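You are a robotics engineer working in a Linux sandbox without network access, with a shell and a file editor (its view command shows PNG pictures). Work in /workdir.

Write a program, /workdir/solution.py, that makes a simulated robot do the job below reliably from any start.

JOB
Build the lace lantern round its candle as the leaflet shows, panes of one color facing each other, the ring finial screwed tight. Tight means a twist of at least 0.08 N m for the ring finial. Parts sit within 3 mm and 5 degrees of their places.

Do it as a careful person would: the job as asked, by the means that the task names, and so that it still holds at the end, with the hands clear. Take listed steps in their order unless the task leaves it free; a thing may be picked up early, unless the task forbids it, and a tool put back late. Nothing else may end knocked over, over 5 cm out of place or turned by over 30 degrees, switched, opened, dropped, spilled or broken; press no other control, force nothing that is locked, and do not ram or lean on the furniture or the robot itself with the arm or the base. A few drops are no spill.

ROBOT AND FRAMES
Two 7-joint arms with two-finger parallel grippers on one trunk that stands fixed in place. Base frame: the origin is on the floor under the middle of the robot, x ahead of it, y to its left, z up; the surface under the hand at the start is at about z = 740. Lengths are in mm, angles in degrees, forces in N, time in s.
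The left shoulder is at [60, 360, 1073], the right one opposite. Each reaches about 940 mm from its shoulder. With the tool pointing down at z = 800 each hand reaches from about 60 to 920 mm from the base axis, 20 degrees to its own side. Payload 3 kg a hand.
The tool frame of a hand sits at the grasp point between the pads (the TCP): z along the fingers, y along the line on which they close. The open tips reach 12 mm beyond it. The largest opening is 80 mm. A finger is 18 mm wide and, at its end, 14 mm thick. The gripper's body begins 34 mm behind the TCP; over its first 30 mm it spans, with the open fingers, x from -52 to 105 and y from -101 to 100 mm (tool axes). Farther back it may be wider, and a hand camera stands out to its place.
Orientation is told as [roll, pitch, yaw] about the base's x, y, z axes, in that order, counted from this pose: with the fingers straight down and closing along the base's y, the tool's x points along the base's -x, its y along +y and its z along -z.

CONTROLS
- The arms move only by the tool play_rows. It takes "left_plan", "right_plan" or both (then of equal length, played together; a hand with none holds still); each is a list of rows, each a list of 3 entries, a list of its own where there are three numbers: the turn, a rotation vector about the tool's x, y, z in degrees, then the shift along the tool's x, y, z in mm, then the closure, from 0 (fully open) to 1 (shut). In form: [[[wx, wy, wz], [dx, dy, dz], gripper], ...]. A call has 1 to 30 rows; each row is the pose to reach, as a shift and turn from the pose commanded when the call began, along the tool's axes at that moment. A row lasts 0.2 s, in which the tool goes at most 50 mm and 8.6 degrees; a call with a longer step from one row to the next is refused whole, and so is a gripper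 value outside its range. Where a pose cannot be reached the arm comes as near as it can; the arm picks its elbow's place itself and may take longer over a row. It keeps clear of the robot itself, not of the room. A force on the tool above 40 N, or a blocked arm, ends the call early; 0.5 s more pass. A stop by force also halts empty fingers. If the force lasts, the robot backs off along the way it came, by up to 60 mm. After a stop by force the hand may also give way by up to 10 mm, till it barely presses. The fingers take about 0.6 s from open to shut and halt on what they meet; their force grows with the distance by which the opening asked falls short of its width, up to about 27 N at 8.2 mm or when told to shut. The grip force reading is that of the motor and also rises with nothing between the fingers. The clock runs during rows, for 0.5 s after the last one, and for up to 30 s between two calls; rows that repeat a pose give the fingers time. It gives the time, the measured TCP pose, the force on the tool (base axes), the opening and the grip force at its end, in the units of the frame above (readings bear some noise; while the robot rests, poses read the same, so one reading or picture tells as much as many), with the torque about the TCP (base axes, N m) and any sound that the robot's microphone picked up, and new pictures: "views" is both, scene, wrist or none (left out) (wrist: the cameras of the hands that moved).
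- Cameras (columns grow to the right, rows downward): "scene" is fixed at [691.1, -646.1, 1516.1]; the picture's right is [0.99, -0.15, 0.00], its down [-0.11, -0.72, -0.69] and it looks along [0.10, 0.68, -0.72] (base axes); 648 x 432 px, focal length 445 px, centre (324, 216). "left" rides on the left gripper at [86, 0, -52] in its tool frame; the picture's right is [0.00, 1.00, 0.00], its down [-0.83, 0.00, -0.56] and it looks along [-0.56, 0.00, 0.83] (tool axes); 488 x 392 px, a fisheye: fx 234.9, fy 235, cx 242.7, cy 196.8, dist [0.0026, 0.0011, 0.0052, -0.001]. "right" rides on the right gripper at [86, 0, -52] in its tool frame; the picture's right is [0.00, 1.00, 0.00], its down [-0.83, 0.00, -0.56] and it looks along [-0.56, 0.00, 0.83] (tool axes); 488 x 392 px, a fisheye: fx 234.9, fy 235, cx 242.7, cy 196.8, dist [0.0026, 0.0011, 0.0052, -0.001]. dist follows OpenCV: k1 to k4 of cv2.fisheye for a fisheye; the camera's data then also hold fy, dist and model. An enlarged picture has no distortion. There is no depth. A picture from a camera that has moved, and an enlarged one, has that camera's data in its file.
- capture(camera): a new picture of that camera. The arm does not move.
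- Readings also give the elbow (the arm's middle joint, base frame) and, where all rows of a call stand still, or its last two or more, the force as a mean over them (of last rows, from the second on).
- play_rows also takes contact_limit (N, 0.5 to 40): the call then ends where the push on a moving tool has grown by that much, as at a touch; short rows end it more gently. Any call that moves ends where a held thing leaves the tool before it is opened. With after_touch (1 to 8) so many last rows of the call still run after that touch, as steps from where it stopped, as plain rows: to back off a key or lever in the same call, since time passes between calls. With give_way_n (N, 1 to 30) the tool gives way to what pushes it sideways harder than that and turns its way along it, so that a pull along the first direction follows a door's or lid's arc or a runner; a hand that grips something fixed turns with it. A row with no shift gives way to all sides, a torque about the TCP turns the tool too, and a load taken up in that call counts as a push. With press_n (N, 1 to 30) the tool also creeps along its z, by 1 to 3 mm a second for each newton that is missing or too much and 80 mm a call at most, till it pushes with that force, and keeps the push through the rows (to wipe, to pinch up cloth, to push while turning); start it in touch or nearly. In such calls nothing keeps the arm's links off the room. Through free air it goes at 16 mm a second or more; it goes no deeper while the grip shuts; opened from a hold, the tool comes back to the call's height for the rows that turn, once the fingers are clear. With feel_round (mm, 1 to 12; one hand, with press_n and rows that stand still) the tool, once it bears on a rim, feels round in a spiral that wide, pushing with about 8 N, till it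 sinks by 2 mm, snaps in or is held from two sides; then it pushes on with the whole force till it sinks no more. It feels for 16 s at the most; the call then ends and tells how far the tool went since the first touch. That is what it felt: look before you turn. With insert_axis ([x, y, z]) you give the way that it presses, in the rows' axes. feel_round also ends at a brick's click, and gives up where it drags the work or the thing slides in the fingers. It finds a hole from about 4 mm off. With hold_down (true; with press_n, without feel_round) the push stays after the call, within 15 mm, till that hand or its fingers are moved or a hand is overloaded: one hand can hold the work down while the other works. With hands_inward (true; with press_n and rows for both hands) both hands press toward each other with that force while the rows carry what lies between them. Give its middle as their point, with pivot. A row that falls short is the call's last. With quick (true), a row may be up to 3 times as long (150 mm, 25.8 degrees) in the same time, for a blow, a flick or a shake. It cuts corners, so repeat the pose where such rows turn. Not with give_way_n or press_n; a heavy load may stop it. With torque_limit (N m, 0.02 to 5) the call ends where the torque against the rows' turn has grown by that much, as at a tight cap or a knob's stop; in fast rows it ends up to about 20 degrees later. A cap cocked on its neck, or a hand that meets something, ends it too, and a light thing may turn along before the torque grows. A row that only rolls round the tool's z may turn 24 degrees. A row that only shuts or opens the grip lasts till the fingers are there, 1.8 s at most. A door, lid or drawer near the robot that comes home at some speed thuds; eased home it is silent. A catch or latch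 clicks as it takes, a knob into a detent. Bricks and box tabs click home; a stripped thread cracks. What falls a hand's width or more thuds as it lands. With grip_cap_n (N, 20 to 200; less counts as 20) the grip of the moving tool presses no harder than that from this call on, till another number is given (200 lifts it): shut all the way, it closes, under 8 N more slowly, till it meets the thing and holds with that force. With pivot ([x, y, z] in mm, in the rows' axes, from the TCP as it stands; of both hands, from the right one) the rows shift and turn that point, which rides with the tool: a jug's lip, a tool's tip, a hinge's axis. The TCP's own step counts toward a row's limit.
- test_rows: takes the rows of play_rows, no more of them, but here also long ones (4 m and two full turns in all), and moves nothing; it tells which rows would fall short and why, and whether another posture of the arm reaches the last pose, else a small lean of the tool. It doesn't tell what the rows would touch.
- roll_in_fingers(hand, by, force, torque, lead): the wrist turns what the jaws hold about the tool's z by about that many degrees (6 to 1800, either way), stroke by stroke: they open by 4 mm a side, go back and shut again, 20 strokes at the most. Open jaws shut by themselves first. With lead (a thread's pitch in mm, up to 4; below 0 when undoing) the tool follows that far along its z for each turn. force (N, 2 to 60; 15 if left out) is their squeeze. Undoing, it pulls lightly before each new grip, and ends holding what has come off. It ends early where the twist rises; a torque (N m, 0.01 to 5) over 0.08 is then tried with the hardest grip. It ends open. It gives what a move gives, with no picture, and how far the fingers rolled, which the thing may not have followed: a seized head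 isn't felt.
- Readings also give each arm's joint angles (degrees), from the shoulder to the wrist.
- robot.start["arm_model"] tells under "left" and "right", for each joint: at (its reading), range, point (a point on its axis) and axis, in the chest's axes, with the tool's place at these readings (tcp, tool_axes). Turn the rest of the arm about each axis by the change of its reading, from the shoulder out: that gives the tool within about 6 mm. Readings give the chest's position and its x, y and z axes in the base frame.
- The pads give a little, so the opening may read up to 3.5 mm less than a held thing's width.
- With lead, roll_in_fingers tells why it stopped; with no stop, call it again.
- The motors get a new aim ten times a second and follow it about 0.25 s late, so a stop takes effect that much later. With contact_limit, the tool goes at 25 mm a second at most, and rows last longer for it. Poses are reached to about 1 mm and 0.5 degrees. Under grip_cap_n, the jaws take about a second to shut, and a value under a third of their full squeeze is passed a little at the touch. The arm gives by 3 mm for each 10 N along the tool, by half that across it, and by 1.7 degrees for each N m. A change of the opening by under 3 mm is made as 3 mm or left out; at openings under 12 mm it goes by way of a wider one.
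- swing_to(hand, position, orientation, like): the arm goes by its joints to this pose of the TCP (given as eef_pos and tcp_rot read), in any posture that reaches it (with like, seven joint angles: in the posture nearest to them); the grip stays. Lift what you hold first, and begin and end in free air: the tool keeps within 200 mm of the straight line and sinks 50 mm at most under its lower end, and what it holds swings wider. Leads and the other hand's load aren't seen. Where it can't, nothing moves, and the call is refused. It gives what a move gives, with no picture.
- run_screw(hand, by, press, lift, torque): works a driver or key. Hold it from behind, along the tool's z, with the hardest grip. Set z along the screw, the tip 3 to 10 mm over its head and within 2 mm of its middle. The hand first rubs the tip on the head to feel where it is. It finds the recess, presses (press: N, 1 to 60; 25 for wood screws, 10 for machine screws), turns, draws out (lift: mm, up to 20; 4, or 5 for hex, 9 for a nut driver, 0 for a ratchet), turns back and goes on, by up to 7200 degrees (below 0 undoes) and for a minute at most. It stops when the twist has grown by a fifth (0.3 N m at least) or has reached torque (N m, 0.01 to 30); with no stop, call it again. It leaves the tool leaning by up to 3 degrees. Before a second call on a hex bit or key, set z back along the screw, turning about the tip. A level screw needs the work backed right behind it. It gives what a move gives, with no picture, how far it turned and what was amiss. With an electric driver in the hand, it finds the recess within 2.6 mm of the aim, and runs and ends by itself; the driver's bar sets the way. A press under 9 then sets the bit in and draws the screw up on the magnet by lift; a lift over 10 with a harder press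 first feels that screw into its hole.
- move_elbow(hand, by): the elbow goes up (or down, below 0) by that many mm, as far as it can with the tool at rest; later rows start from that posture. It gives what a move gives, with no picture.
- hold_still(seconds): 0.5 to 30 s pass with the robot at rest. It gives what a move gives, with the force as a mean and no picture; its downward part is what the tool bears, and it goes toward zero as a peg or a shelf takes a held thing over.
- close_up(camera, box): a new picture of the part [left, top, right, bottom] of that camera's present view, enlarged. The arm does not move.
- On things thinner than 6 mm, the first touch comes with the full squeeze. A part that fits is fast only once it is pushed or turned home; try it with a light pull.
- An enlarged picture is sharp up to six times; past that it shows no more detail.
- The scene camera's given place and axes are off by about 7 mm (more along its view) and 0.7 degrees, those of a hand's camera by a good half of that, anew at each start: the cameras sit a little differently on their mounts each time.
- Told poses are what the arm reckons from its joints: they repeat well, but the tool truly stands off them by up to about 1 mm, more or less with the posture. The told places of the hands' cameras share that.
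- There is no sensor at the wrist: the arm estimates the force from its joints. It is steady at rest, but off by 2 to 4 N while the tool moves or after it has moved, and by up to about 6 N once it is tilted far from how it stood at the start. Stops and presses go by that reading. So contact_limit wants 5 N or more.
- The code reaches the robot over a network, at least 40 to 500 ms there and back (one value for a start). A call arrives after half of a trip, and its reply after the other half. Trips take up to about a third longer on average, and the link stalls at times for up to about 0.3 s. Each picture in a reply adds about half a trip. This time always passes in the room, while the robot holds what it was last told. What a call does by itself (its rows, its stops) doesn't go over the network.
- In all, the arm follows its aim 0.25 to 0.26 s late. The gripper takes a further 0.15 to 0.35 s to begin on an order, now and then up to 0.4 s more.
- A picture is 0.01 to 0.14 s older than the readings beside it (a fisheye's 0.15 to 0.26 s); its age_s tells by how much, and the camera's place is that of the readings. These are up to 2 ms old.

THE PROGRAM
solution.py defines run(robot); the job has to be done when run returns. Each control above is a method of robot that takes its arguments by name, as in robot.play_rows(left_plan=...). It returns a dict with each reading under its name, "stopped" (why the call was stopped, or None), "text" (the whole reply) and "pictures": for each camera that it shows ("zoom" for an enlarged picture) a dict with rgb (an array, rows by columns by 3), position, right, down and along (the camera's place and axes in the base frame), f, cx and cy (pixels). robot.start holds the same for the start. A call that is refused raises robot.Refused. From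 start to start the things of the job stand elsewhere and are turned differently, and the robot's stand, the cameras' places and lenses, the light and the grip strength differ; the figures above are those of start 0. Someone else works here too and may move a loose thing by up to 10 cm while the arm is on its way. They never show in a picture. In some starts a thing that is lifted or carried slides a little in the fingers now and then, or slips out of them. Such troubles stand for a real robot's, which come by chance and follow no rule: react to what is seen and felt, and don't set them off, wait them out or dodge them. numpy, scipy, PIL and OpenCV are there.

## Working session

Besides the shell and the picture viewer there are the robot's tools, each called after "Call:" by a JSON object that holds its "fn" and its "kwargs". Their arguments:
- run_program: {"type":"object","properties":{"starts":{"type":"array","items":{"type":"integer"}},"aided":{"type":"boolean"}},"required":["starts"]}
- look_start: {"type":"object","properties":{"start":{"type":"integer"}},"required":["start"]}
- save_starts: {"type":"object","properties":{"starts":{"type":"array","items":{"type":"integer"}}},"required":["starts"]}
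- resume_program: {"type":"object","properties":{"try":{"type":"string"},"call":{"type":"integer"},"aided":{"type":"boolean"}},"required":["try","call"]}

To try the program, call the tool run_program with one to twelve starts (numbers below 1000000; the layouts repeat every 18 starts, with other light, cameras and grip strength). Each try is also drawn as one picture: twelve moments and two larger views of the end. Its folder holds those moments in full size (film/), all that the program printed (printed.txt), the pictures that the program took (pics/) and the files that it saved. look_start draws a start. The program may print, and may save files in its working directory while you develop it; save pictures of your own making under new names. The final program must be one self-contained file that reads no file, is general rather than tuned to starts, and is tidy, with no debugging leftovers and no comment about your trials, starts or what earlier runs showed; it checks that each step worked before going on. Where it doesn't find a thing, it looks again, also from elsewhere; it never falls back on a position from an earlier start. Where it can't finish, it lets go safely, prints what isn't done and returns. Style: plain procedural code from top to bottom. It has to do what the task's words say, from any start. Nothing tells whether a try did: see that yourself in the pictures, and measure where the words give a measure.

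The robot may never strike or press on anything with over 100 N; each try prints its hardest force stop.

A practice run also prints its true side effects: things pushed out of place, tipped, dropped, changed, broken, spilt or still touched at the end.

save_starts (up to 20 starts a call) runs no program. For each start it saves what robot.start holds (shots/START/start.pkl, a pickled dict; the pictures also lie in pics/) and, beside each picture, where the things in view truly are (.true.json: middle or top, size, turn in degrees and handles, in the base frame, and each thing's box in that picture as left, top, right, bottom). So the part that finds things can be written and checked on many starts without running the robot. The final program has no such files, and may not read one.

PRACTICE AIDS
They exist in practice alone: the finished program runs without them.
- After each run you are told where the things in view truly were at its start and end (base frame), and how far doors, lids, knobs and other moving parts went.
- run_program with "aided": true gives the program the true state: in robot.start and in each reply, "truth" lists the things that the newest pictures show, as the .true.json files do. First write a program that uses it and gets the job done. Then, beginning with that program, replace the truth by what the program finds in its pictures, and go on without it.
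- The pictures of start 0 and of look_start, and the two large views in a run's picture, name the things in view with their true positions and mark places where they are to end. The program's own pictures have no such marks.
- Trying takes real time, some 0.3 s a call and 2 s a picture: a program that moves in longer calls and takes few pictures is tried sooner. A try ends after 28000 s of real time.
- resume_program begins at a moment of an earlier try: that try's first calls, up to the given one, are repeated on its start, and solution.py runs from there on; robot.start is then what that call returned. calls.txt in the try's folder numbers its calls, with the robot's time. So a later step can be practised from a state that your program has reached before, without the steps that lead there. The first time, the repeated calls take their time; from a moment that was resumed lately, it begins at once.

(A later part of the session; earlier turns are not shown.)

```bash
cd /workdir; cat src/e_plan.py src/f_look.py
```

```text
# ---------------------------------------------------------------- planning

MOVABLE = ("finial", "candle", "socket", "roof", "frame")
SEATED = {}                            # the parts in place, each with its seat on the plinth

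BODY = [((-34, 34), (-101, 101), (-105, -34)), ((-54, -34), (-55, 55), (-105, -38)),
        ((34, 108), (-28, 28), (-100, -38)), ((-58, 58), (-58, 58), (-250, -105))]
HAND = bulk(*[block(*box) for box in BODY])


def skin(box, step):
    points = block(*[np.linspace(low, high, int((high - low) / step) + 2) for low, high in box])
    return points[((points == points.min(0)) | (points == points.max(0))).any(1)]


BODY_POINTS = np.vstack([skin(box, step) for box, step in zip(BODY, (14, 14, 14, 28))])
FINGER_POINTS = np.r_[skin(((-8.5, 8.5), (0, 14), (-5, 11.5)), 8), block((-10, 0, 10), [21], [-12]),
                      block((-10, 0, 10), (14, 27), (-20, -30))]
BALL = np.vstack([disc(np.cos(a), np.sin(a), int(14 * np.cos(a)) + 1) for a in np.radians([-90, -65, -40, -15, 20])])


def clearance(points, obstacles, least=30.0):
    for solid, pose in obstacles:
        own = carry(inv(pose), points)
        own = own[((own > solid["corners"].min(0) - least) & (own < solid["corners"].max(0) + least)).all(1)]
        for faces in solid["faces"] if len(own) else []:
            least = min(least, (own @ faces[:, :3].T + faces[:, 3]).max(1).min())
    return least


def wrist_of(hand, tool):
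    """Where the wrist's axes meet while the forearm points at the shoulder."""
    axis = tool[:3, 2]
    toward = shoulder(hand) - tool[:3, 3]
    return tool[:3, 3] - 207 * axis + 88 * unit(toward - axis * (toward @ axis))


def room(hand, tool, opening, obstacles):
    """The free room round forearm and hand; the fingers, whose shape is known best, are granted 4 mm more."""
    finger = FINGER_POINTS + [0, opening / 2, 0]
    fingers, body = carry(tool, np.r_[finger, finger * [1, -1, 1]]), carry(tool, BODY_POINTS)
    if fingers[:, 2].min() < TABLE + 0.8:
        return 0.0
    wrist = wrist_of(hand, tool)
    back = unit(shoulder(hand) - wrist)
    inward = unit(np.cross(back, tool[:3, 2])) * SIDE[hand]
    arm = (wrist + np.array([0 * back, 65 * inward, 90 * back + 60 * inward]))[:, None] + 72 * BALL
    return min(clearance(fingers, obstacles) + 4, clearance(np.r_[body, np.vstack(arm)], obstacles),
               body[:, 2].min() - TABLE)


def reach_left(hand, tool):
    return 719 - norm(shoulder(hand) - wrist_of(hand, tool))


def twist(hand, tool):
    """How far the wrist is turned from the middle of its range."""
    return split(hand, tool)[6] - bearing(hand, tool[:3, 3]) + 45 * SIDE[hand]


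def spare(hand, tool):
    """What is left of the arm's reach in mm, or of its wrist's turn in half degrees."""
    return min(reach_left(hand, tool), 2 * (158 - abs(twist(hand, tool))))


def raised(pose, height):
    return move(z=height) @ pose


def burden(hand, tool, lift, opening, obstacles, limit=np.inf):
    """How awkward it is to come straight down to this pose from lift higher; infinite where it can't be done."""
    reach = min(spare(hand, tool), spare(hand, raised(tool, lift)))
    cost = lean_of(tool @ DOWN) / 8 + max(0, 35 - reach) / 4
    if reach < 4 or cost > limit:
        return np.inf
    free = min(room(hand, raised(tool, height), opening, obstacles) for height in np.linspace(0, lift, 4))
    return cost + max(0, 14 - free) / 2 if free > 4.9 else np.inf


GRIPS = {                              # width gripped, opening to come with, pads' middle on the part, yaw step, leans
    "plinth": (34.5, 47, (0, 41.75, 14.5), 90, (0, 12)),
    "socket": (48, 62, (0, 0, 26), 20, (0, 10, 20, 30)),
    "candle": (36.6, 52, (0, 0, 38), 20, (0, 10, 20, 30)),
    "post": (18, 32, (0, 0, 122), 90, (0, 8, 16, 24)),
    "teal": (73, 80, (0, 0, 101), 180, (0, 6, 12, 18, 24)),
    "pink": (73, 80, (0, 0, 101), 180, (0, 6, 12, 18, 24)),
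    "frame": (30, 43, (0, 42, 9), 90, (0, 10)),
    "roof": (24, 38, (0, 0, 46), 90, (0, 10)),
    "finial": (5.6, 24, (0, 0, 31), 180, (0,))}
SIDE_GRIPS = {                         # for a part that lies: width gripped, opening, place along the part
    "socket": (48, 62, 8), "candle": (36.6, 52, 12), "post": (18, 32, 75), "teal": (73, 80, 60), "pink": (73, 80, 60),
    "finial": (19.6, 36, 2.5)}


def top_grasps(name, step=None, leans=None):
    """The grasps by which a part can be set in its seat: tool pose on the part, width and opening."""
    size, opening, point, usual_step, usual_leans = GRIPS[kind(name)]
    leans = leans or usual_leans
    return [(spin(z=yaw) @ move(*point) @ spin(z=side) @ spin(y=lean) @ DOWN @ move(z=-6), size, opening)
            for yaw in range(0, 360, step or usual_step) for side in ((0, 180) if point[1] else (0,))
            for lean in sorted({*leans, *np.negative(leans)})]


def side_grasps(name, pose, sides=(0,), grip=None):
    """The grasps from above on a part that lies on its side; with side 0 the camera is at its foot."""
    size, opening, along = grip or SIDE_GRIPS[kind(name)]
    grasps = []
    for side, lean in itertools.product(sides, (0, -12, 12, -24, 24, -36, 36)):
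        tool = spin(z=np.degrees(np.arctan2(pose[1, 2], pose[0, 2])) + side) @ spin(y=lean) @ DOWN
        tool[:3, 3] = carry(pose, [0, 0, along])
        low = carry(tool, FINGER_POINTS)[:, 2].min()
        grasps.append((inv(pose) @ raised(tool, max(0, TABLE + 1.0 - low)), size, opening))
    return grasps


def usual_grasps(name, pose=None):
    pose = WORLD[name] if pose is None else pose
    return top_grasps(name) if lean_of(pose) < 20 else side_grasps(name, pose)


def other_grasps(name):
    """Awkward grasps that will do to move a part from a tight or far spot."""
    if not upright(name):
        lengthwise = side_grasps(name, WORLD[name], (90, 270), (42, 58, 21)) if name == "finial" else []
        return side_grasps(name, WORLD[name], [180]) + lengthwise
    walls = [(spin(z=yaw) @ move(0, 22.2, 25) @ spin(x=-tip) @ spin(z=side) @ spin(y=lean) @ DOWN @ move(z=-6), 5.6, 22)
             for yaw, tip, side, lean in itertools.product(range(0, 360, 8), range(12, 31, 3), (0, 180), (0, -12, 12))]
    leaning = top_grasps(name, 5, range(20, 57, 4))
    return {"socket": walls + leaning, "candle": leaning}.get(name, [])


def squared(grasp):
    """What becomes of a grasp from above once the pads have turned the part square to themselves."""
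    tip = np.degrees(np.arcsin(grasp[2, 1])) if grasp[2, 2] < -0.7 else 0
    return grasp @ move(z=6) @ spin(x=tip) @ move(z=-6)


def upright(name):
    return lean_of(WORLD[name]) < 20


def lift_for(name):
    """How far above its grasp, or above where it is let go, the hand must be able to go straight up."""
    return {"post": 90, "teal": 115, "pink": 115}.get(kind(name), 50)


def best_goal(hand, name, grasp, opening, goals, limit=np.inf):
    """Of the poses that a held part may go to, the one that suits its grasp best, and at what cost."""
    best, obstacles = (limit, None), things(name)
    for goal in goals:
        turning = abs(twist(hand, goal @ grasp)) / 200
        cost = turning + burden(hand, goal @ grasp, lift_for(name), opening, obstacles, best[0] - turning)
        if cost < best[0]:
            best = cost, goal
    return best


def plan(name, goals=None, grasps=None):
    """The easiest way to take a part and bring it to one of the goals: hand, grasp, width, opening and goal."""
    pose, obstacles, best, least = WORLD[name], things(name), None, np.inf
    grasps = sorted(usual_grasps(name) if grasps is None else grasps, key=lambda grasp: lean_of(pose @ grasp[0] @ DOWN))
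    for (grasp, size, opening), hand in itertools.product(grasps, HANDS):
        cost = max(0, -SIDE[hand] * pose[1, 3]) / 100
        cost += burden(hand, pose @ grasp, lift_for(name), opening, obstacles, least - cost)
        more, goal = 0, None
        if goals and cost < least:
            more, goal = best_goal(hand, name, squared(grasp), opening, goals, least - cost)
        if cost + more < least and (goal is not None or not goals):
            best, least = (hand, grasp, size, opening, goal), cost + more
    return best


def meeting(giver):
    """Where a hand can offer its part so that the other takes it by the top: pose, grasp, width and opening."""
    (name, held), options = HELD[giver], []
    for grasp, size, opening in top_grasps(name, leans=[0]):
        between = held @ grasp
        if kind(name) != "finial" and abs(between[1, 1]) < 0.98:
            continue
        down, across = unit(between[:3, 2] + UP), unit(between[:3, 2] - UP) * SIDE[giver]
        turned = np.eye(4)
        turned[:3, :3] = np.cross(across, -down), across, -down
        for azimuth in (0, 20, -20):
            tool = move(560, 0, 1020) @ spin(z=azimuth) @ turned
            cost = max(abs(twist(giver, tool)), abs(twist(OTHER[giver], tool @ between))) + abs(azimuth)
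            options.append((cost, tool, grasp, size, opening))
    return min(options, key=lambda option: option[0])[1:]


def ground_gap(cells, outline, obstacles):
    """For each cell, how far an outline laid on it stays from the obstacles, seen from above."""
    least = np.full(len(cells), 999.0)
    for solid, pose in obstacles:
        other = carry(pose, solid["corners"])[:, :2]
        sides = ConvexHull((other[:, None] - outline[None, :, :2]).reshape(-1, 2)).equations
        least = np.minimum(least, (cells[:, :2] @ sides[:, :2].T + sides[:, 2]).max(1))
    return least


def lantern_sites():
    """Poses for the plinth where both arms reach all of the lantern, the best first."""
    cells, sites = grid((560, -140), (790, 141), 8), []
    stretch = np.max([norm(cells[:, :2] - shoulder(hand)[:2], axis=1) for hand in HANDS], axis=0)
    for yaw in range(0, 90, 6):
        outline = corners("plinth", spin(z=yaw))
        cost = np.maximum(stretch, 725) + np.maximum(0, stretch - 750) * 2
        cost[(stretch > 775) | (on_mat(cells[:, None] + outline).min(1) < 8)] = np.inf
        for name, pose in WORLD.items():
            if name != "plinth":
                free = ground_gap(cells, outline, [(shape(name), pose)])
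                shifting = {"finial": 15, "candle": 40, "socket": 40, "roof": 70, "frame": 90}.get(name, np.inf)
                cost += np.where(free < 9, shifting, np.maximum(0, 25 - free) * (name != "finial"))
        sites += [(cost[k], move(*cells[k]) @ spin(z=yaw)) for k in np.argsort(cost)[:3] if cost[k] < np.inf]
    return [pose for _, pose in sorted(sites, key=lambda site: site[0])]


def parking_places(name, keep_off):
    """Free poses on the mat for a part as it rests now, the nearest first."""
    rest = move(*-corners(name, WORLD[name]).mean(0)[:2], -TABLE) @ WORLD[name]
    cells, places = grid((540, -560), (880, 561), 20), []
    for yaw in range(0, shape(name)["period"] * (1 if upright(name) else 2) or 1, 30):
        outline = corners(name, spin(z=yaw) @ rest)
        free = ground_gap(cells, outline, things(name) + keep_off)
        cost = norm(cells[:, :2] - WORLD[name][:2, 3], axis=1) + 5 * np.maximum(0, 35 - free)
        cost[(free < 14) | (on_mat(cells[:, None] + outline).min(1) < 8)] = np.inf
        places += [(cost[k], move(*cells[k]) @ spin(z=yaw) @ rest) for k in np.argsort(cost)[:25] if cost[k] < np.inf]
    return [pose for _, pose in sorted(places, key=lambda place: place[0])]


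def site_gap(name, pose, site):
    return ground_gap(np.zeros((1, 3)), corners(name, pose), [(MODELS["tower"], site)])[0]


def handy(name, pose, site, limit=7.0):
    """Whether a part at this pose can be taken with ease while the lantern stands at the site."""
    obstacles = things(name, "plinth", "lantern") + [(MODELS["tower"], site)]
    return any(burden(hand, pose @ grasp, lift_for(name), opening, obstacles, limit) < limit
               for grasp, _, opening in usual_grasps(name, pose) for hand in HANDS)


def alike(name, pose):
    """The poses in which a part looks and fits the same."""
    step = 20 if name in ("socket", "candle", "finial") else shape(name)["period"]
    return [pose @ spin(z=yaw) for yaw in range(0, 360, step)] if lean_of(pose) < 20 else [pose]


# ---------------------------------------------------------------- getting about and looking

LOOKOUTS = [{"left": (640, 190), "right": (640, -230)}, {"left": (600, 330), "right": (600, -60)},
            {"left": (690, 40), "right": (690, -400)}]
SURE = 0.3                             # the score from which a thing counts as seen


def in_reach(hand, tool):
    """A pose drawn toward the shoulder till the arm reaches it."""
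    while reach_left(hand, tool) < 8:
        tool = move(*5 * unit((shoulder(hand) - tool[:3, 3]) * [1, 1, 0])) @ tool
    return tool


def travel(hand, goal):
    """Goes up, over and down, just so high that the hand and its load pass over everything."""
    name, held = HELD.get(hand, (None, None))
    obstacles = things(name)
    load = carry(held, skin(np.percentile(shape(name)["corners"], (0, 100), axis=0).T, 15)) if name else FINGER_POINTS
    if gap(AT[hand], goal)[0] < 15 and gap(AT[hand], goal)[1] < 10:
        return go(hand, goal, speed=100)
    for height in np.arange(min(max(AT[hand][2, 3], goal[2, 3]), 1100), 1101, 12):
        ends = [in_reach(hand, raised(tool, max(0, height - tool[2, 3]))) for tool in (AT[hand], goal)]
        if all(room(hand, tool, OPENING[hand] if not name else width(hand), obstacles) > 20
               and clearance(carry(tool, load), obstacles) > 14 and carry(tool, load)[:, 2].min() > TABLE + 25
               for tool in ends + way(hand, *ends, 100)):
            break
    return go(hand, *ends, goal)


def stand_by(hand):
    goal = join([500, 400 * SIDE[hand], 1090, 0, 0, 0, 0])
    if gap(AT[hand], goal)[0] > 10:
        travel(hand, goal)


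def wide_views(places):
    """A wide picture of the mat from each hand, taken above these places."""
    goals = {hand: join([*places[hand], 1120, 0, 12, 0, 0]) for hand in HANDS}
    for hand in HANDS:
        go(hand, in_reach(hand, raised(AT[hand], max(0, 1080 - AT[hand][2, 3]))))
    if play({hand: way(hand, AT[hand], goals[hand]) for hand in HANDS}):
        raise Trouble("the hands did not get to their lookouts")
    return [photo(hand, block((x - 100, x + 340), (y - 330, y + 330), [TABLE])) for hand, (x, y) in places.items()]


def sight(hand, name, pose, radius=9.0):
    """Looks closely where a thing should be; notes its pose and gives the picture if it is there."""
    view = photo(hand, corners(name, pose)[:, None] + 1.5 * radius * np.array([[1, 1, 0], [-1, -1, 0]]))
    pose, sure = refine([view], name, pose, radius)
    if sure < SURE:
        return None
    WORLD[name] = pose
    return view


def find(names, rests=usual_rest):
    """Searches the whole mat for things, from one lookout after another."""
    for places in LOOKOUTS:
        views = wide_views(places)
        if not MAT:
            for view in views:
                learn_tint(view)
            find_mat(views)
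        cells = grid((400, -800), (1100, 800), 3)
        for name in names:
            WORLD.pop(name, None)
            for pose, hand in candidates(views, name, rests(name), cells[on_mat(cells) > 5])[:3]:
                if sight(hand, name, pose):
                    break
        names = [name for name in names if name not in WORLD]
        if not names:
            return views
    raise Trouble("not found: " + ", ".join(names))


def level(hand):
    """Trims the tilt of a hand's camera against the level plinth, and then its place against the fingers."""
    travel(hand, in_reach(hand, join([*WORLD["plinth"][:2, 3] - [50, -40 * SIDE[hand]], 960, 0, 5, 0, 0])))
    view = sight(hand, "plinth", WORLD["plinth"])
    if view:
        seen, share = fit([view], shape("plinth"), WORLD["plinth"], (3, 3, 3, 1, 1, 1), things("plinth"))
        if share > 0.6 and lean_of(seen) < 1.5:
            calibrate(hand, np.degrees(np.cross(seen[:3, 2], UP)))


def unpack_racks(views):
    """Notes the posts and panes in their racks one by one, the panes by their colours."""
    posts, panes = WORLD.pop("postrack"), WORLD.pop("panerack")
    WORLD.update(poststand=posts, panestand=panes)
    for k, seat in enumerate(MODELS["postrack"]["seats"]):
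        WORLD["post %d" % k] = posts @ seat
    seats = [panes @ seat for seat in MODELS["panerack"]["seats"]]
    face = block([0], np.linspace(-34, 34, 18), (107, 103, 99))
    tealness = [sum(shows(view, colours(view)["teal"], carry(seat, face)).mean()
                    - shows(view, colours(view)["pink"], carry(seat, face)).mean() for view in views) for seat in seats]
    for k, name in zip(np.argsort(tealness), ("pink 0", "pink 1", "teal 0", "teal 1")):
        WORLD[name] = seats[k]


def survey():
    for hand in HANDS:
        if not calibrate(hand):
            print("the %s camera could not be checked against its fingers" % hand)
    views = find(["plinth", "frame", "roof", "postrack", "panerack", "candle", "socket", "finial"])
    find_leaflet(views)
    unpack_racks(views)
    for hand in HANDS:
        stand_by(OTHER[hand])
        level(hand)
```

```bash
cd /workdir; cat src/g_steps.py; cat dev/dbg.py dev/ed.py
```

```text
# ---------------------------------------------------------------- taking and setting down

def holds(hand, size):
    return size - 3.5 < width(hand) < size + 1.5


def see_held(hand, views, size):
    """Measures how the held part sits in the fingers."""
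    name, held = HELD[hand]
    if not holds(hand, size):
        raise Trouble("the %s is no longer in the fingers" % name)
    tool = AT[hand]
    moves = nudges(tool, span(6, 1.5), [0], span(12, 1.5), [0], span(12, 1.5), [0])
    pose, share = best_fit(views, shape(name), tool @ held, (3, 1, 3, 1, 4, 1.5), things(name), tool, moves)
    if share < 0.3:
        raise Trouble("the %s can't be made out in the fingers" % name)
    HELD[hand] = name, inv(tool) @ pose
    note(hand, tool)


def take(name, choose):
    """Picks a part up in the way that choose() plans; gives the hand, the width gripped and the planned goal."""
    for _ in range(4):
        choice, planned = choose(), WORLD[name]
        if not choice:
            raise Trouble("no hand gets at the " + name)
        hand, grasp, size, opening, goal = choice
        stand_by(OTHER[hand])
        OPENING[hand] = opening
        for height, radius in ((lift_for("socket"), 12), (27, 4)):
            travel(hand, raised(WORLD[name] @ grasp, height))
            if not sight(hand, name, WORLD[name], radius):
                hunt(name)
                break
            if gap(planned, WORLD[name])[0] > 12:
                break
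        else:
            tool = WORLD[name] @ grasp
            tool = raised(tool, max(0, TABLE + 2.7 - carry(tool, FINGER_POINTS)[:, 2].min()))
            go(hand, raised(tool, 25), speed=60)
            if feel(hand, tool, 25) < 3:
                jaws(hand, 0)
                if holds(hand, size):
                    HELD[hand] = name, inv(squared(inv(WORLD[name]) @ AT[hand]))
                    go(hand, raised(AT[hand], 22), speed=50)
                    return hand, size, goal
            let_go(hand, opening)
    raise Trouble("the %s could not be gripped" % name)


def let_go(hand, opening, rise=45):
    jaws(hand, opening)
    HELD.pop(hand, None)
    go(hand, in_reach(hand, raised(AT[hand], rise)), speed=100)


def hand_over(giver, size):
    """Passes a part that was lying to the other hand, which takes it by its top; gives the width now gripped."""
    taker, name = OTHER[giver], HELD[giver][0]
    offer, grasp, new_size, OPENING[taker] = meeting(giver)
    travel(giver, offer)
    if not holds(giver, size):
        raise Trouble("the %s is no longer in the fingers" % name)
    for back, slide in ((70, 6), (28, 3)):
        go(taker, WORLD[name] @ grasp @ move(z=-back))
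        view = photo(taker, corners(name, WORLD[name]), 12)
        moves = nudges(AT[giver], span(slide, 1.5), span(3, 1.5), span(slide, 1.5), [0], span(3 * slide, 3), [0])
        pose, share = best_fit([view], shape(name), WORLD[name], (2, 2, 2, 2, 3, 0.7),
                               [(finger_model(width(giver)), AT[giver])], AT[giver], moves)
        if share < 0.3:
            raise Trouble("the %s can't be made out in the other hand" % name)
        WORLD[name] = pose
    go(taker, WORLD[name] @ grasp @ move(z=-25), speed=60)
    feel(taker, WORLD[name] @ grasp, 25)
    jaws(taker, 0)
    if not holds(taker, new_size):
        raise Trouble("the %s was missed in passing it on" % name)
    del HELD[giver]
    HELD[taker] = name, inv(AT[taker]) @ WORLD[name]
    jaws(giver, min(80, size + 16))
    go(giver, AT[giver] @ move(z=-70), speed=120)
    stand_by(giver)
    return new_size


def hunt(name):
    find([name])


def plan_shift(name, places):
    for grasps, k in itertools.product((None, other_grasps(name)), range(0, len(places), 10)):
        choice = plan(name, [goal for place in places[k:k + 10] for goal in alike(name, place)], grasps)
        if choice:
            return choice
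    return None


def shift(name, places):
    """Moves a part to the first of these places on the mat that a hand can bring it to."""
    hand, size, goal = take(name, lambda: plan_shift(name, places))
    travel(hand, raised(goal, 15) @ inv(HELD[hand][1]))
    see_held(hand, [photo(hand, corners(name, WORLD[name]))], size)
    go(hand, raised(goal, 4) @ inv(HELD[hand][1]), speed=60)
    feel(hand, raised(goal, 0.3) @ inv(HELD[hand][1]), 12)
    let_go(hand, min(80, size + 14))
    WORLD[name] = goal
    if not sight(hand, name, goal):
        hunt(name)


def park(name, site, keep_off=()):
    """Moves a part to where it is out of the lantern's way and easy to take later; tells whether it could."""
    places = parking_places(name, [(MODELS["tower"], site), *keep_off])
    for limit in (2.5, 7):
        easy = list(itertools.islice((place for place in places if handy(name, place, site, limit)), 40))
        if plan_shift(name, easy):
            shift(name, easy)
            return True
    return False


def unblock(name, site):
    """Moves away a neighbour that keeps the hands from a part; tells whether there was one."""
    grasps = usual_grasps(name) + other_grasps(name)
    for other in sorted(set(MOVABLE) & set(WORLD) - {name}, key=lambda other: gap(WORLD[other], WORLD[name])[0])[:3]:
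        pose = WORLD.pop(other)
        choice = plan(name, None, grasps)
        WORLD[other] = pose
        if choice and park(other, site, [(HAND, WORLD[name] @ choice[1])]):
            return True
    return False


# ---------------------------------------------------------------- putting parts in their seats

FITS = {                               # seats on the plinth, what forms them, and above a seat: mouth and letting go
    "socket": ([move(z=6)], "plinth", 14, 0.7),
    "candle": ([move(z=10)], "socket", 26, 0.7),
    "post": ([move(x, y, 6) for x, y, _ in POCKETS], "plinth", 14, 0.5),
    "teal": ([quarter @ move(42, 0, 20) for quarter in QUARTERS], "post", 122, 31),
    "pink": ([quarter @ move(42, 0, 20) for quarter in QUARTERS], "post", 122, 31),
    "frame": ([move(z=130)], "post", 12, 0.5),
    "roof": ([move(z=139)], "frame", 9, 0.5),
    "finial": ([move(z=190.7)], "roof", 9.5, 5)}


def free_seats(name):
    """The seats still open to a part; a pane goes opposite one of its own colour and beside the others."""
    seats = FITS[kind(name)][0]
    for other, taken in SEATED.items():
        if kind(name) == kind(other) == "post":
            seats = [seat for seat in seats if gap(seat, taken)[0] > 10]
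        elif {kind(name), kind(other)} <= {"teal", "pink"}:
            apart = 84 if kind(name) == kind(other) else 59
            seats = [seat for seat in seats if abs(gap(seat, taken)[0] - apart) < 10]
    return seats


def join_lantern(name, seat):
    """From now on the part is looked for and kept clear of as a piece of the lantern."""
    SEATED[name] = seat
    del WORLD[name]
    top = [other for other in SEATED if other in ("plinth", "frame", "roof")][-1]
    MODELS["lantern"] = model([placed(seat, shape(other)["edges"]) for other, seat in SEATED.items()],
                              [carry(seat, solid) for other, seat in SEATED.items() for solid in shape(other)["solids"]],
                              period=360, colour=shape(top)["colour"], spots=carry(SEATED[top], shape(top)["spots"]))


def see_lantern(views, radius):
    pose = move(*WORLD["lantern"][:2, 3], TABLE) @ spin(z=yaw_of(WORLD["lantern"]))
    moves = nudges(pose, span(radius, 1.5), span(radius, 1.5), [0], [0], [0], span(radius / 2, 1.5))
    pose, share = best_fit(views, shape("lantern"), pose, (3, 3, 0.7, 0.02, 0.02, 2), things("lantern"), pose, moves)
    if share < 0.35:
        raise Trouble("the lantern is not where it stood")
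    WORLD["lantern"] = pose


def mates_of(name, seat):
    return [other for other in SEATED if kind(other) == FITS[kind(name)][1] and norm((SEATED[other] - seat)[:2, 3]) < 65]


def see_seat(views, name, seat):
    """Where a seat truly is, going by the tops of the parts that form it."""
    base, meant, seen = WORLD["lantern"], [], []
    for mate in mates_of(name, seat):
        others = things("lantern") + [(shape(other), base @ pose) for other, pose in SEATED.items() if other != mate]
        spread = (0.4, 0.4, 0.2, 0.5, 0.5, 1) if kind(mate) == "post" else (1, 1, 0.5, 0.1, 0.1, 1)
        pose = fit(views, shape(mate), base @ SEATED[mate], spread, others, reaches=(1.6, 1.0, 0.6, 0.6))[0]
        top = oblong(5, 5, shape(mate)["corners"][:, 2].max())
        meant.append(carry(base @ SEATED[mate], top))
        seen.append(carry(pose, top))
    meant, seen = np.vstack(meant), np.vstack(seen)
    turn = np.angle(np.vdot((meant - meant.mean(0)) @ [1, 1j, 0], (seen - seen.mean(0)) @ [1, 1j, 0]), deg=True)
    return move(*seen.mean(0)) @ spin(z=turn) @ move(*-meant.mean(0)) @ base @ seat


def line_up(hand, name, seat, size):
    """Brings the held part right over the mouth of its seat, by pictures that show both; gives the seat's pose."""
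    mouth = FITS[kind(name)][2]
    travel(hand, raised(WORLD["lantern"] @ seat, mouth + 22) @ inv(HELD[hand][1]))
    for k in range(5):
        mates = np.vstack([corners(mate, WORLD["lantern"] @ SEATED[mate]) for mate in mates_of(name, seat)])
        whole = np.r_[corners(name, WORLD[name]), mates if k else corners("lantern", WORLD["lantern"])]
        views = [photo(hand, whole)]
        if k and kind(name) == "post":
            views.append(photo(hand, carry(WORLD["lantern"] @ seat, block((-22, 22), (-22, 22), (14, 45)))))
        see_held(hand, views, size)
        see_lantern(views, 3 if k else 9)
        place = see_seat(views, name, seat)
        distance, angle = gap(WORLD[name], raised(place, mouth + 5))
        go(hand, raised(place, mouth + 5) @ inv(HELD[hand][1]), speed=60)
        if distance < 1.2 and angle < 1:
            break
    return place


def insert(hand, name, seat, size):
    """Lowers the held part into its seat, lining it up anew where it lands on the rim."""
    _, _, mouth, release = FITS[kind(name)]
    for aside in (0, 0, 0.7, -0.7, 1.4, -1.4):
        tool = line_up(hand, name, seat, size) @ inv(HELD[hand][1]) @ move(x=aside)
        go(hand, raised(tool, mouth + 4), speed=60)
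        if feel(hand, raised(tool, max(release, mouth - 7)), 9) < 2 and feel(hand, raised(tool, release), 20) < 3:
            return
        go(hand, raised(tool, mouth + 10), speed=60)
    raise Trouble("the %s does not go into its seat" % name)


def check_seated(hand, name, seat):
    """Looks whether a part that was let go sits as it should."""
    view = photo(hand, np.r_[corners("lantern", WORLD["lantern"]), corners(name, WORLD["lantern"] @ seat)])
    WORLD[name] = WORLD["lantern"] @ seat
    see_lantern([view], 3)
    place = WORLD["lantern"] @ seat
    WORLD[name], share = fit([view], shape(name), place, (1.5, 1.5, 1.5, 1, 1, 2), things(name), place)
    distance, angle = gap(WORLD[name], place)
    if name in ("socket", "candle", "finial"):
        angle = lean_of(inv(place) @ WORLD[name])
    if share < 0.35 or distance > 2.5 or angle > 3.5:
        raise Trouble("the %s does not sit in its place" % name)


def bring_to_seat(name):
    """Takes a part and lowers it into a free seat; gives the hand, the seat and the width gripped."""
    release = FITS[kind(name)][3]

    def goals():
        return [goal for seat in free_seats(name) for goal in alike(name, raised(WORLD["lantern"] @ seat, release))]

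    def choose():
        return plan(name, goals() if upright(name) else None)

    for _ in range(3):
        if choose() or not (park(name, WORLD["lantern"]) or unblock(name, WORLD["lantern"])):
            break
    hand, size, goal = take(name, choose)
    if goal is None:
        hand, size = OTHER[hand], hand_over(hand, size)
        goal = best_goal(hand, name, inv(HELD[hand][1]), size + 7, goals())[1]
    seat = raised(inv(WORLD["lantern"]) @ goal, -release)
    insert(hand, name, seat, size)
    return hand, seat, size


def fit_part(name):
    hand, seat, size = bring_to_seat(name)
    let_go(hand, min(80, size + 12))
    check_seated(hand, name, seat)
    join_lantern(name, seat)


# ---------------------------------------------------------------- the finial

THREAD, PITCH = 6.0, 1.0
PLAY = 4.5                             # how far the roof turns before the plinth follows


def see_turned(hand):
    """Looks at the lantern under the hand; gives how far it has turned clockwise since it was last seen."""
    before = WORLD["lantern"]
    view = photo(hand, carry(before, drum(70, 90, 190)))
    moves = nudges(before, span(4, 2), span(4, 2), [0], [0], [0], np.arange(-70, 19, 2))
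    pose, share = best_fit([view], shape("lantern"), before, (3, 3, 1, 0.3, 0.3, 2), things("lantern"), before, moves)
    if share < 0.3:
        raise Trouble("the lantern can't be made out under the hand")
    WORLD["lantern"] = move(*pose[:2, 3], TABLE) @ spin(z=yaw_of(pose))
    return -yaw_of(inv(before) @ pose)


def turn_about(hand, axis, angle, sink=0.0):
    """Turns the hand clockwise about an upright axis, sinking evenly."""
    parts = np.linspace(0, 1, int(abs(angle) / 16) + 3)[1:]
    path = [axis @ move(z=-sink * s) @ spin(z=-angle * s) @ inv(axis) @ AT[hand] for s in parts]
    stopped = play({hand: path})
    if stopped and stopped != SHORT:
        raise Trouble("the turning hand was stopped: " + stopped)
    note(hand, path[-1])


def regrip(hand, axis):
    """Lets go of the ring, goes back half a turn and grips it again."""
    jaws(hand, 48)
    turn_about(hand, axis, -180)
    jaws(hand, 0)
    if not holds(hand, GRIPS["finial"][0]):
        raise Trouble("the finial's ring was missed")


def screw_tight(hand, seat):
    """Screws the finial down till it drags the whole lantern round on the mat, which takes about 0.2 N m."""
    axis, turned, dragged = move(*WORLD["finial"][:3, 3]), 0.0, 0.0
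    while dragged < PLAY + 8:
        if turned > 360 * (THREAD / PITCH + 3):
            raise Trouble("the finial does not get tight")
        if twist(hand, AT[hand]) < -85:
            regrip(hand, axis)
        angle = min(max(360 * (THREAD / PITCH - 0.6) - turned, 30), twist(hand, AT[hand]) + 100)
        turn_about(hand, axis, angle, PITCH * angle / 360)
        turned += angle
        dragged += see_turned(hand)
    turn_about(hand, axis, 10, 0.8)
    see_turned(hand)
    turn_about(hand, axis, -PLAY, -0.8)
    return seat @ spin(z=yaw_of(inv(WORLD["lantern"] @ seat) @ WORLD["finial"]) - PLAY)


def fit_finial():
    hand, seat, _ = bring_to_seat("finial")
    seat = screw_tight(hand, seat)
    let_go(hand, 44, 30)
    check_seated(hand, "finial", seat)
    join_lantern("finial", seat)


# ---------------------------------------------------------------- the job

def set_out_plinth():
    """Puts the plinth where both hands reach it, after clearing that spot."""
    site = lantern_sites()[0]
    for name in MOVABLE:
        if site_gap(name, WORLD[name], site) < (35 if name == "finial" else 8):
            park(name, site)
    shift("plinth", [site])
    WORLD["lantern"] = WORLD["plinth"]
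    join_lantern("plinth", np.eye(4))


def keep_handy(name):
    if not handy(name, WORLD[name], WORLD["lantern"]):
        park(name, WORLD["lantern"])


def build():
    survey()
    set_out_plinth()
    keep_handy("finial")
    fit_part("socket")
    fit_part("candle")
    keep_handy("roof")
    keep_handy("frame")
    for name in ("post 0", "post 1", "post 2", "post 3", "teal 0", "pink 0", "teal 1", "pink 1", "frame", "roof"):
        fit_part(name)
    fit_finial()
    for hand in HANDS:
        stand_by(hand)


def run(robot):
    wake(robot)
    try:
        build()
    except Trouble as trouble:
        print("Not done:", trouble)


# ---- development hooks
import pickle as _pk, time as _tm, sys as _sys
np.set_printoptions(precision=2,suppress=True,linewidth=200)
_N=[0]; _T0=_tm.time(); _LOG=open('log.txt','w')
def log(*a):
    print(f"[{LINK.get('calls',0)} {LINK.get('t',0):.0f}s]",*a,file=_LOG,flush=True)
def six(p): return np.r_[p[:3,3],turn_of(p)].round(1)
def state():
    return dict(WORLD=dict(WORLD),HELD=dict(HELD),SEATED=dict(SEATED),EYE=dict(EYE),TINT=dict(TINT),MAT=dict(MAT),OPENING=dict(OPENING),BIAS=dict(BIAS),leaflet=MODELS.get('leaflet'))
_photo=photo
def photo(hand,points,margin=4.0,tag=None):
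    before=AT[hand]
    v=_photo(hand,points,margin); _N[0]+=1; v['n']=_N[0]
    tag=tag or _sys._getframe(1).f_code.co_name
    d=inv(before)@AT[hand]
    _pk.dump(dict(v,image=v['image'].astype('uint8'),eye=EYE[hand],truth=LINK.get('truth'),cmd=before,state=state(),call=LINK['calls']),open(f'v{_N[0]:03d}_{tag}.pkl','wb'))
    log(' photo',_N[0],tag,hand[0],'f',round(v['f']),'track',six(d))
    return v
_call=call
def call(control,**a):
    r=_call(control,**a); LINK['calls']=LINK.get('calls',0)+1
    if r.get('truth'): LINK['truth']=r['truth']
    if 't' in r: LINK['t']=r['t']
    LINK['text']=r['text']
    heard=[l for l in r['text'].split('\n') if 'heard' in l or 'sound' in l]
    if r.get('stopped') or heard: log('  STOP',control,r.get('stopped'),heard,[LINK[h+'_contact_force'] for h in HANDS])
    return r
_KEY={'candle':'votive','frame':'crown','post':'grooved','teal':'teal lace','pink':'pink lace','lantern':'plinth','postrack':'post stand','panerack':'pane stand'}
def true(name):
    return [t for t in LINK.get('truth') or [] if _KEY.get(kind(name),kind(name)) in t['name']]
def err(name,pose):
    T=true(name)
    if not T: return ''
    own={'lantern':'plinth','postrack':'poststand','panerack':'panestand'}.get(name,name)
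    c=corners(own,pose); c=(c.min(0)+c.max(0))/2
    t=min(T,key=lambda t:norm(c-t['centre'])); return f"err {(c-t['centre']).round(1)} yaw {(yaw_of(pose)-t['yaw']+45)%90-45:.1f} tilt {lean_of(pose):.1f}/{t['tilt']}"
def _wrap(fn,after,before=None):
    f=globals()[fn]
    def g(*a,**k):
        if before: before(*a,**k)
        try: r=f(*a,**k)
        except Trouble as e:
            log('  TROUBLE in',fn,e); raise
        if after: after(r,*a,**k)
        return r
    globals()[fn]=g
_SH=[0]
_wrap('fit',lambda r,*a,**k:_SH.__setitem__(0,round(r[1],2)))
_wrap('refine',lambda r,v,n,p,rad:log('  refine',n,'share',_SH[0],'sure',round(r[1],2),'moved',np.round(gap(p,r[0]),1),err(n,r[0])))
_wrap('calibrate',lambda r,h,tilt=None:log('calibrate',h,r,tilt,np.r_[(inv(MOUNT)@EYE[h])[:3,3],turn_of(inv(MOUNT)@EYE[h])]))
_H=[None]
_wrap('see_held',lambda r,h,v,s:log('  held',HELD[h][0],_SH[0],'change',six(HELD[h][1]@inv(_H[0])),err(HELD[h][0],WORLD[HELD[h][0]])),lambda h,v,s:_H.__setitem__(0,HELD[h][1]))
_wrap('see_lantern',lambda r,v,rad:log('  lantern',_SH[0],WORLD['lantern'][:3,3],round(yaw_of(WORLD['lantern']),1),err('lantern',WORLD['lantern'])))
_wrap('see_seat',lambda r,v,n,s:log('  seat',_SH[0],six(inv(WORLD['lantern']@s)@r),'part off',six(inv(r)@WORLD[n])))
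_wrap('feel',lambda r,h,g,*a,**k:log('  feel left',round(r,1),'F',LINK[h+'_contact_force']))
_wrap('jaws',lambda r,h,o:log('  jaws',h,o,'->',r))
_wrap('check_seated',lambda r,h,n,s:log('  seated',_SH[0],six(inv(WORLD['lantern']@s)@WORLD[n]),err(n,WORLD[n])))
def _save(tag):
    _pk.dump(state(),open(f"s{LINK.get('calls',0):04d}_{tag.replace(' ','')}.pkl",'wb')); log('=====',tag,'real',round(_tm.time()-_T0))
_wrap('fit_part',None,lambda n:_save(n)); _wrap('set_out_plinth',None,lambda:_save('plinth'))
_wrap('park',None,lambda n,*a:log('== park',n))
_wrap('take',lambda r,n,c:log('  took',n,r[0],'lean',round(lean_of(AT[r[0]]@DOWN)),'spare',round(spare(r[0],AT[r[0]]))))
_wrap('go',None); _wrap('build',lambda r:_save('end'))
def resume(robot,path):
    st=dict(robot.start); st['pictures']={h:robot.capture(camera=h)['pictures'][h] for h in HANDS}
    class Rb: pass
    rb=Rb(); rb.start=st; wake(rb); LINK['robot']=robot
    import glob
    f=glob.glob(f'/workdir/runs/{path}*')[0]; st=_pk.load(open(f,'rb'))
    st=st.get('state',st)
    for k in ('WORLD','HELD','SEATED','EYE','TINT','MAT','OPENING','BIAS'): globals()[k].clear(); globals()[k].update(st[k])
    if st['leaflet']: MODELS['leaflet']=st['leaflet']
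    if SEATED:
        n=list(SEATED)[-1]; WORLD[n]=0; join_lantern(n,SEATED[n])
    call('capture',camera='scene')
_wrap('hand_over',lambda r,g,s:_save('handed'),lambda g,s:log('== hand over',g))
_wrap('best_fit',lambda r,v,so,p,*a:(_SH.__setitem__(0,round(r[1],2)), _sys._getframe(2).f_code.co_name=='hand_over' and log('  seen',_SH[0],six(inv(p)@r[0]))))
_wrap('see_turned',lambda r,h:log('  turned',np.round(r,1),_SH[0],'twist',round(twist(h,AT[h])),[(t['centre'],t['yaw'],t['tilt']) for n in ('finial','roof','plinth') for t in true(n)],'F',LINK[h+'_contact_force']))
_wrap('fit_finial',None,lambda:_save('finial'))
def sub(f,a,b,n=1):
    f='/workdir/src/'+[x for x in __import__('os').listdir('/workdir/src') if x.startswith(f)][0]
    s=open(f).read(); assert a in s,(f,a); open(f,'w').write(s.replace(a,b) if n==0 else s.replace(a,b,n))
def cut(f,a,b,new):
    """replace from the start of a up to the start of b"""
    f='/workdir/src/'+[x for x in __import__('os').listdir('/workdir/src') if x.startswith(f)][0]
    s=open(f).read(); i=s.index(a); j=s.index(b,i+1) if b else len(s); open(f,'w').write(s[:i]+new+s[j:])
```

```bash
cd /workdir; cat dev/off.py dev/lay2.py dev/opt.py dev/t4.py dev/odd.py dev/x1.py; ls dev runs; nproc; free -g
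```

```text
import sys,pickle,glob,time
sys.path.insert(0,'/workdir/dev')
for _f in sorted(glob.glob('/workdir/src/*.py')): exec(compile(open(_f).read(),_f,'exec'))
from mont import mont
np.set_printoptions(precision=2,suppress=True,linewidth=200)
EYE.update(left=MOUNT,right=MOUNT)
def load(f):
    v=pickle.load(open(glob.glob(f)[0],'rb'))
    if 'pic' in v:
        p=v['pic']; return dict(image=p['rgb'].astype('f4'),f=p['f'],hand='right',tool=camera_pose(p)@inv(MOUNT),centre=np.array([p['cx'],p['cy']])-.5,width=80)
    v['image']=v['image'].astype('f4'); return v
def draw(v,items,k=1.5,text=None):
    im=cv2.resize(v['image'][:,:,::-1].astype('uint8'),None,fx=k,fy=k,interpolation=cv2.INTER_CUBIC)
    for solid,pose,others in items:
        r=sightings(v,solid,pose,others,.6)
        e=(r[:,:3]*r[:,3:6]).sum(1)-r[:,6]
        for u,ok in zip(project(v,r[:,:3]),(r[:,8]>0)&(abs(e)<2.5*r[:,7])):
            cv2.circle(im,tuple((((u+.5)*k-.5)*16).astype(int)),14,(0,255,0) if ok else (0,0,255),-1,cv2.LINE_AA,4)
    if text: cv2.putText(im,text,(4,14),0,.5,(0,255,255),1)
    return im
def tpose(t): return move(t['centre'][0],t['centre'][1],t['foot_top_z'][0])@spin(z=t['yaw'])
def show(p): return np.r_[p[:3,3],turn_of(p)]
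def replay(views):
    global photo
    L=list(views)
    def photo(hand,*a,**k):
        v=L.pop(0); AT[hand]=v['tool']; return v
def restore(st):
    for k in ('WORLD','HELD','SEATED','EYE','TINT','MAT','OPENING','BIAS'): globals()[k].clear(); globals()[k].update(st[k])
    if st['leaflet']: MODELS['leaflet']=st['leaflet']
    if SEATED:
        n=list(SEATED)[-1]; WORLD[n]=0; join_lantern(n,SEATED[n])
def pic(run,n):
    v=load(f'/workdir/runs/{run}*/v{n:03d}_*'); restore(v['state']); return v
def maskim(v,k=1):
    im=np.zeros(v['image'].shape,'u1')
    for n,c in (('mat',(120,60,30)),('white',(255,255,255)),('brown',(30,70,140)),('gold',(0,160,200)),('yellow',(0,255,255)),('teal',(200,200,0)),('pink',(180,80,255))): im[colours(v)[n]]=c
    return cv2.resize(im,None,fx=k,fy=k,interpolation=0)
# survey views, eyes and truth for all 18 layouts
import os
from lay import truth as _truth
_E=pickle.load(open('/workdir/dev/eyes.pkl','rb'))
def survey_of(s):
    if s<12:
        V=[load(f'/workdir/runs/007_start{s+18}/v*survey_{h}*') for h in HANDS]
        for v in V: EYE[v['hand']]=_E[s+18,v['hand']]
        T=_truth(s)
    else:
        V=[load(f'/workdir/runs/018_start{s+18}/v*wide_{h}*') for h in HANDS]
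        for v in V: EYE[v['hand']]=v['eye']
        T=_truth(s)
        for f in glob.glob(f'/workdir/runs/018_start{s+18}/v*.pkl'):
            for t in pickle.load(open(f,'rb'))['truth'] or []:
                if not any(t['name']==u['name'] and t['centre']==u['centre'] for u in T): T.append(t)
    for v in V: learn_tint(v)
    WORLD.clear(); find_mat(V)
    return V,T
def world(s):
    V,T=survey_of(s); g=lambda n:[t for t in T if n in t['name']][0]
    for k,n in (('plinth','plinth'),('frame','crown'),('roof','roof'),('socket','socket'),('candle','votive'),('poststand','post stand')): WORLD[k]=tpose(g(n))
    P=sorted([t['centre'] for t in T if 'lace pane' in t['name']])
    try: WORLD['panestand']=tpose(g('pane stand'))
    except IndexError: WORLD['panestand']=move(*np.mean(P,0)[:2],740)@spin(z=np.degrees(np.arctan2(P[-1][1]-P[0][1],P[-1][0]-P[0][0])))
    for i,x in enumerate(SLOTS):
        WORLD[f'post {i}']=WORLD['poststand']@move(x,0,6); WORLD[f"{('teal','pink')[i%2]} {i//2}"]=WORLD['panestand']@move(x,0,5)@spin(y=-3)
    f=g('finial'); WORLD['finial']=move(*f['centre'])@spin(z=f['yaw'])@spin(x=104)@move(z=-21.5)
    find_leaflet(V)
    return V,T
def options(name,grasps,hands=HANDS,n=4):
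    R=[]
    for i,(g,size,op) in enumerate(grasps):
        for h in hands:
            t=WORLD[name]@g; sp=min(spare(h,t),spare(h,raised(t,50)))
            if sp<2: continue
            fr={k:min(room(h,raised(t,z),op,[(shape(k),WORLD[k])]) for z in (0,25,50)) for k in WORLD if k!=name and (k=='leaflet' or norm(WORLD[k][:2,3]-t[:2,3])<400)}
            k=min(fr,key=fr.get); R.append((min(fr[k],sp+3),i,h,size,round(lean_of(t@DOWN)),round(split(h,t)[6]),round(sp),k,round(float(fr[k]),1)))
    R.sort(reverse=True)
    for r in R[:n]: print('  ',r[1:])
exec(open('/workdir/dev/off.py').read()); exec(open('/workdir/dev/lay2.py').read())
o=[]
def take(name,choose):
    p=choose()
    if not p: raise Trouble('NONE '+name)
    h,g,size,op,goal=p; t=WORLD[name]@g
    name[:2] in ('te','pi','po') or o.append(f"{name[:2]}:{h[0]}{lean_of(t@DOWN):.0f}/{min(spare(h,t),spare(h,goal@g) if goal is not None else 999):.0f}")
    HELD[h]=name,inv(g); AT[h]=t; return h,size,goal
def stand_by(h): pass
def nop(*a,**k): return True
travel=see_held=photo=go=feel=sight=insert=check_seated=survey=nop
def let_go(h,*a): HELD.pop(h)
_park=park
def park(name,*a):
    o.append('PARK'); r=_park(name,*a); o.append(str(WORLD[name][:2,3].round()) if r else 'no'); return r
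def hand_over(g,size):
    n=HELD[g][0]; m=meeting(g); HELD.pop(g); HELD[OTHER[g]]=n,inv(m[1]); return m[2]
def screw_tight(h,seat): return seat
for s in map(int,sys.argv[1:]):
    world(s); t=time.time(); SEATED.clear(); o.clear()
    try: build(); o.append('OK')
    except Trouble as e: o.append(str(e))
    site=WORLD.get('lantern',np.eye(4))
    print(s,site[:2,3],round(yaw_of(site)),' '.join(o),round(time.time()-t,1))
import sys,re,glob
import numpy as np
for d in sorted(glob.glob('/workdir/runs/'+sys.argv[1]+'*')):
    print('##',d.split('/')[-1], open(d+'/printed.txt').read().strip()[:300].replace('\n',' | '))
    for l in open(d+'/log.txt'):
        m=re.search(r'held .* change \[(.*?)\]',l); show=False
        if m:
            c=np.array(m.group(1).split(),float); show=abs(c[:3]).max()>2.5 or abs(c[3:]).max()>5 or float(l.split(' change')[0].split()[-1])<0.6
        m=re.search(r'refine .* sure (\S+) moved \[(.*?)\]',l)
        if m: c=np.array(m.group(2).split(),float); show=c[0]>8 or float(m.group(1))<0.45
        m=re.search(r'seated (\S+) \[(.*?)\]',l)
        if m: c=np.array(m.group(2).split(),float); show=abs(c[:3]).max()>1.5 or abs(c[3:5]).max()>1.5 or float(m.group(1))<0.7
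        m=re.search(r'  lantern (\S+) ',l)
        if m: show=float(m.group(1))<0.55
        m=re.search(r'feel left (\S+)',l)
        if m: show=float(m.group(1))>1.95
        if show or 'STOP' in l or 'TROUBLE in go' in l or 'RECOVER' in l: print('  ',l.strip()[:170])
def run(robot):
    import glob
    left=robot.start['left_gripper_width']<30
    h='left' if left else 'right'
    run_,call_=('029_start14',133) if left else ('029_start1',57)
    f=[f for f in sorted(glob.glob(f'/workdir/runs/{run_}/v*.pkl')) if _pk.load(open(f,'rb'))['call']<=call_][-1]
    resume(robot,f.split('runs/')[1]); name=HELD[h][0]; note(h,AT[h])
    def tr(): call('capture',camera='scene'); return [(t['centre'],t['tilt']) for t in true(name)+true('plinth') if abs(t['centre'][0]-WORLD[name][0,3])<70 and abs(t['centre'][1]-WORLD[name][1,3])<70]
    print(name,six(WORLD[name]),tr())
    r=call('play_rows',**{h+'_plan':[[[0,0,0],[0,0,0],1.0]]*3},press_n=8,feel_round=3,insert_axis=(AT[h][:3,:3].T@-UP).tolist())
    print(r['stopped']); print([l for l in r['text'].split('\n') if not l.startswith(('left_','right_','chest'))]); print(six(inv(AT[h])@told(h)),LINK[h+'_contact_force'],tr())
dev:
base0.py
col.py
dbg.py
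ed.py
eye0.pkl
eyes.pkl
lay.py
lay2.py
m1.py
m2.py
m3.py
m4.py
meas.py
mont.py
odd.py
off.py
opt.py
shape.py
t1.py
t2.py
t3.py
t4.py
t5.py
t6.py
t7.py
x1.py
xlib.py

runs:
002_start0
003_start0
004_start0
005_start0
006_start0
006_start13
007_start18
007_start19
007_start20
007_start21
007_start22
007_start23
007_start24
007_start25
007_start26
007_start27
007_start28
007_start29
008_start0
009_start0
010_start0
011_start0
012_start0
013_start0
014_start0
015_start0
016_start0
017_start0
018_start30
018_start31
018_start32
018_start33
018_start34
018_start35
019_start0
020_start0
021_start0
022_start0
023_start0
024_start0
025_start0
026_start0
027_start0
028_start1
028_start11
028_start13
028_start14
028_start2
028_start5
029_start1
029_start11
029_start13
029_start14
030_start1
031_start14
2
               total        used        free      shared  buff/cache   available
Mem:               3           0           3           0           0           3
Swap:              0           0           0
```

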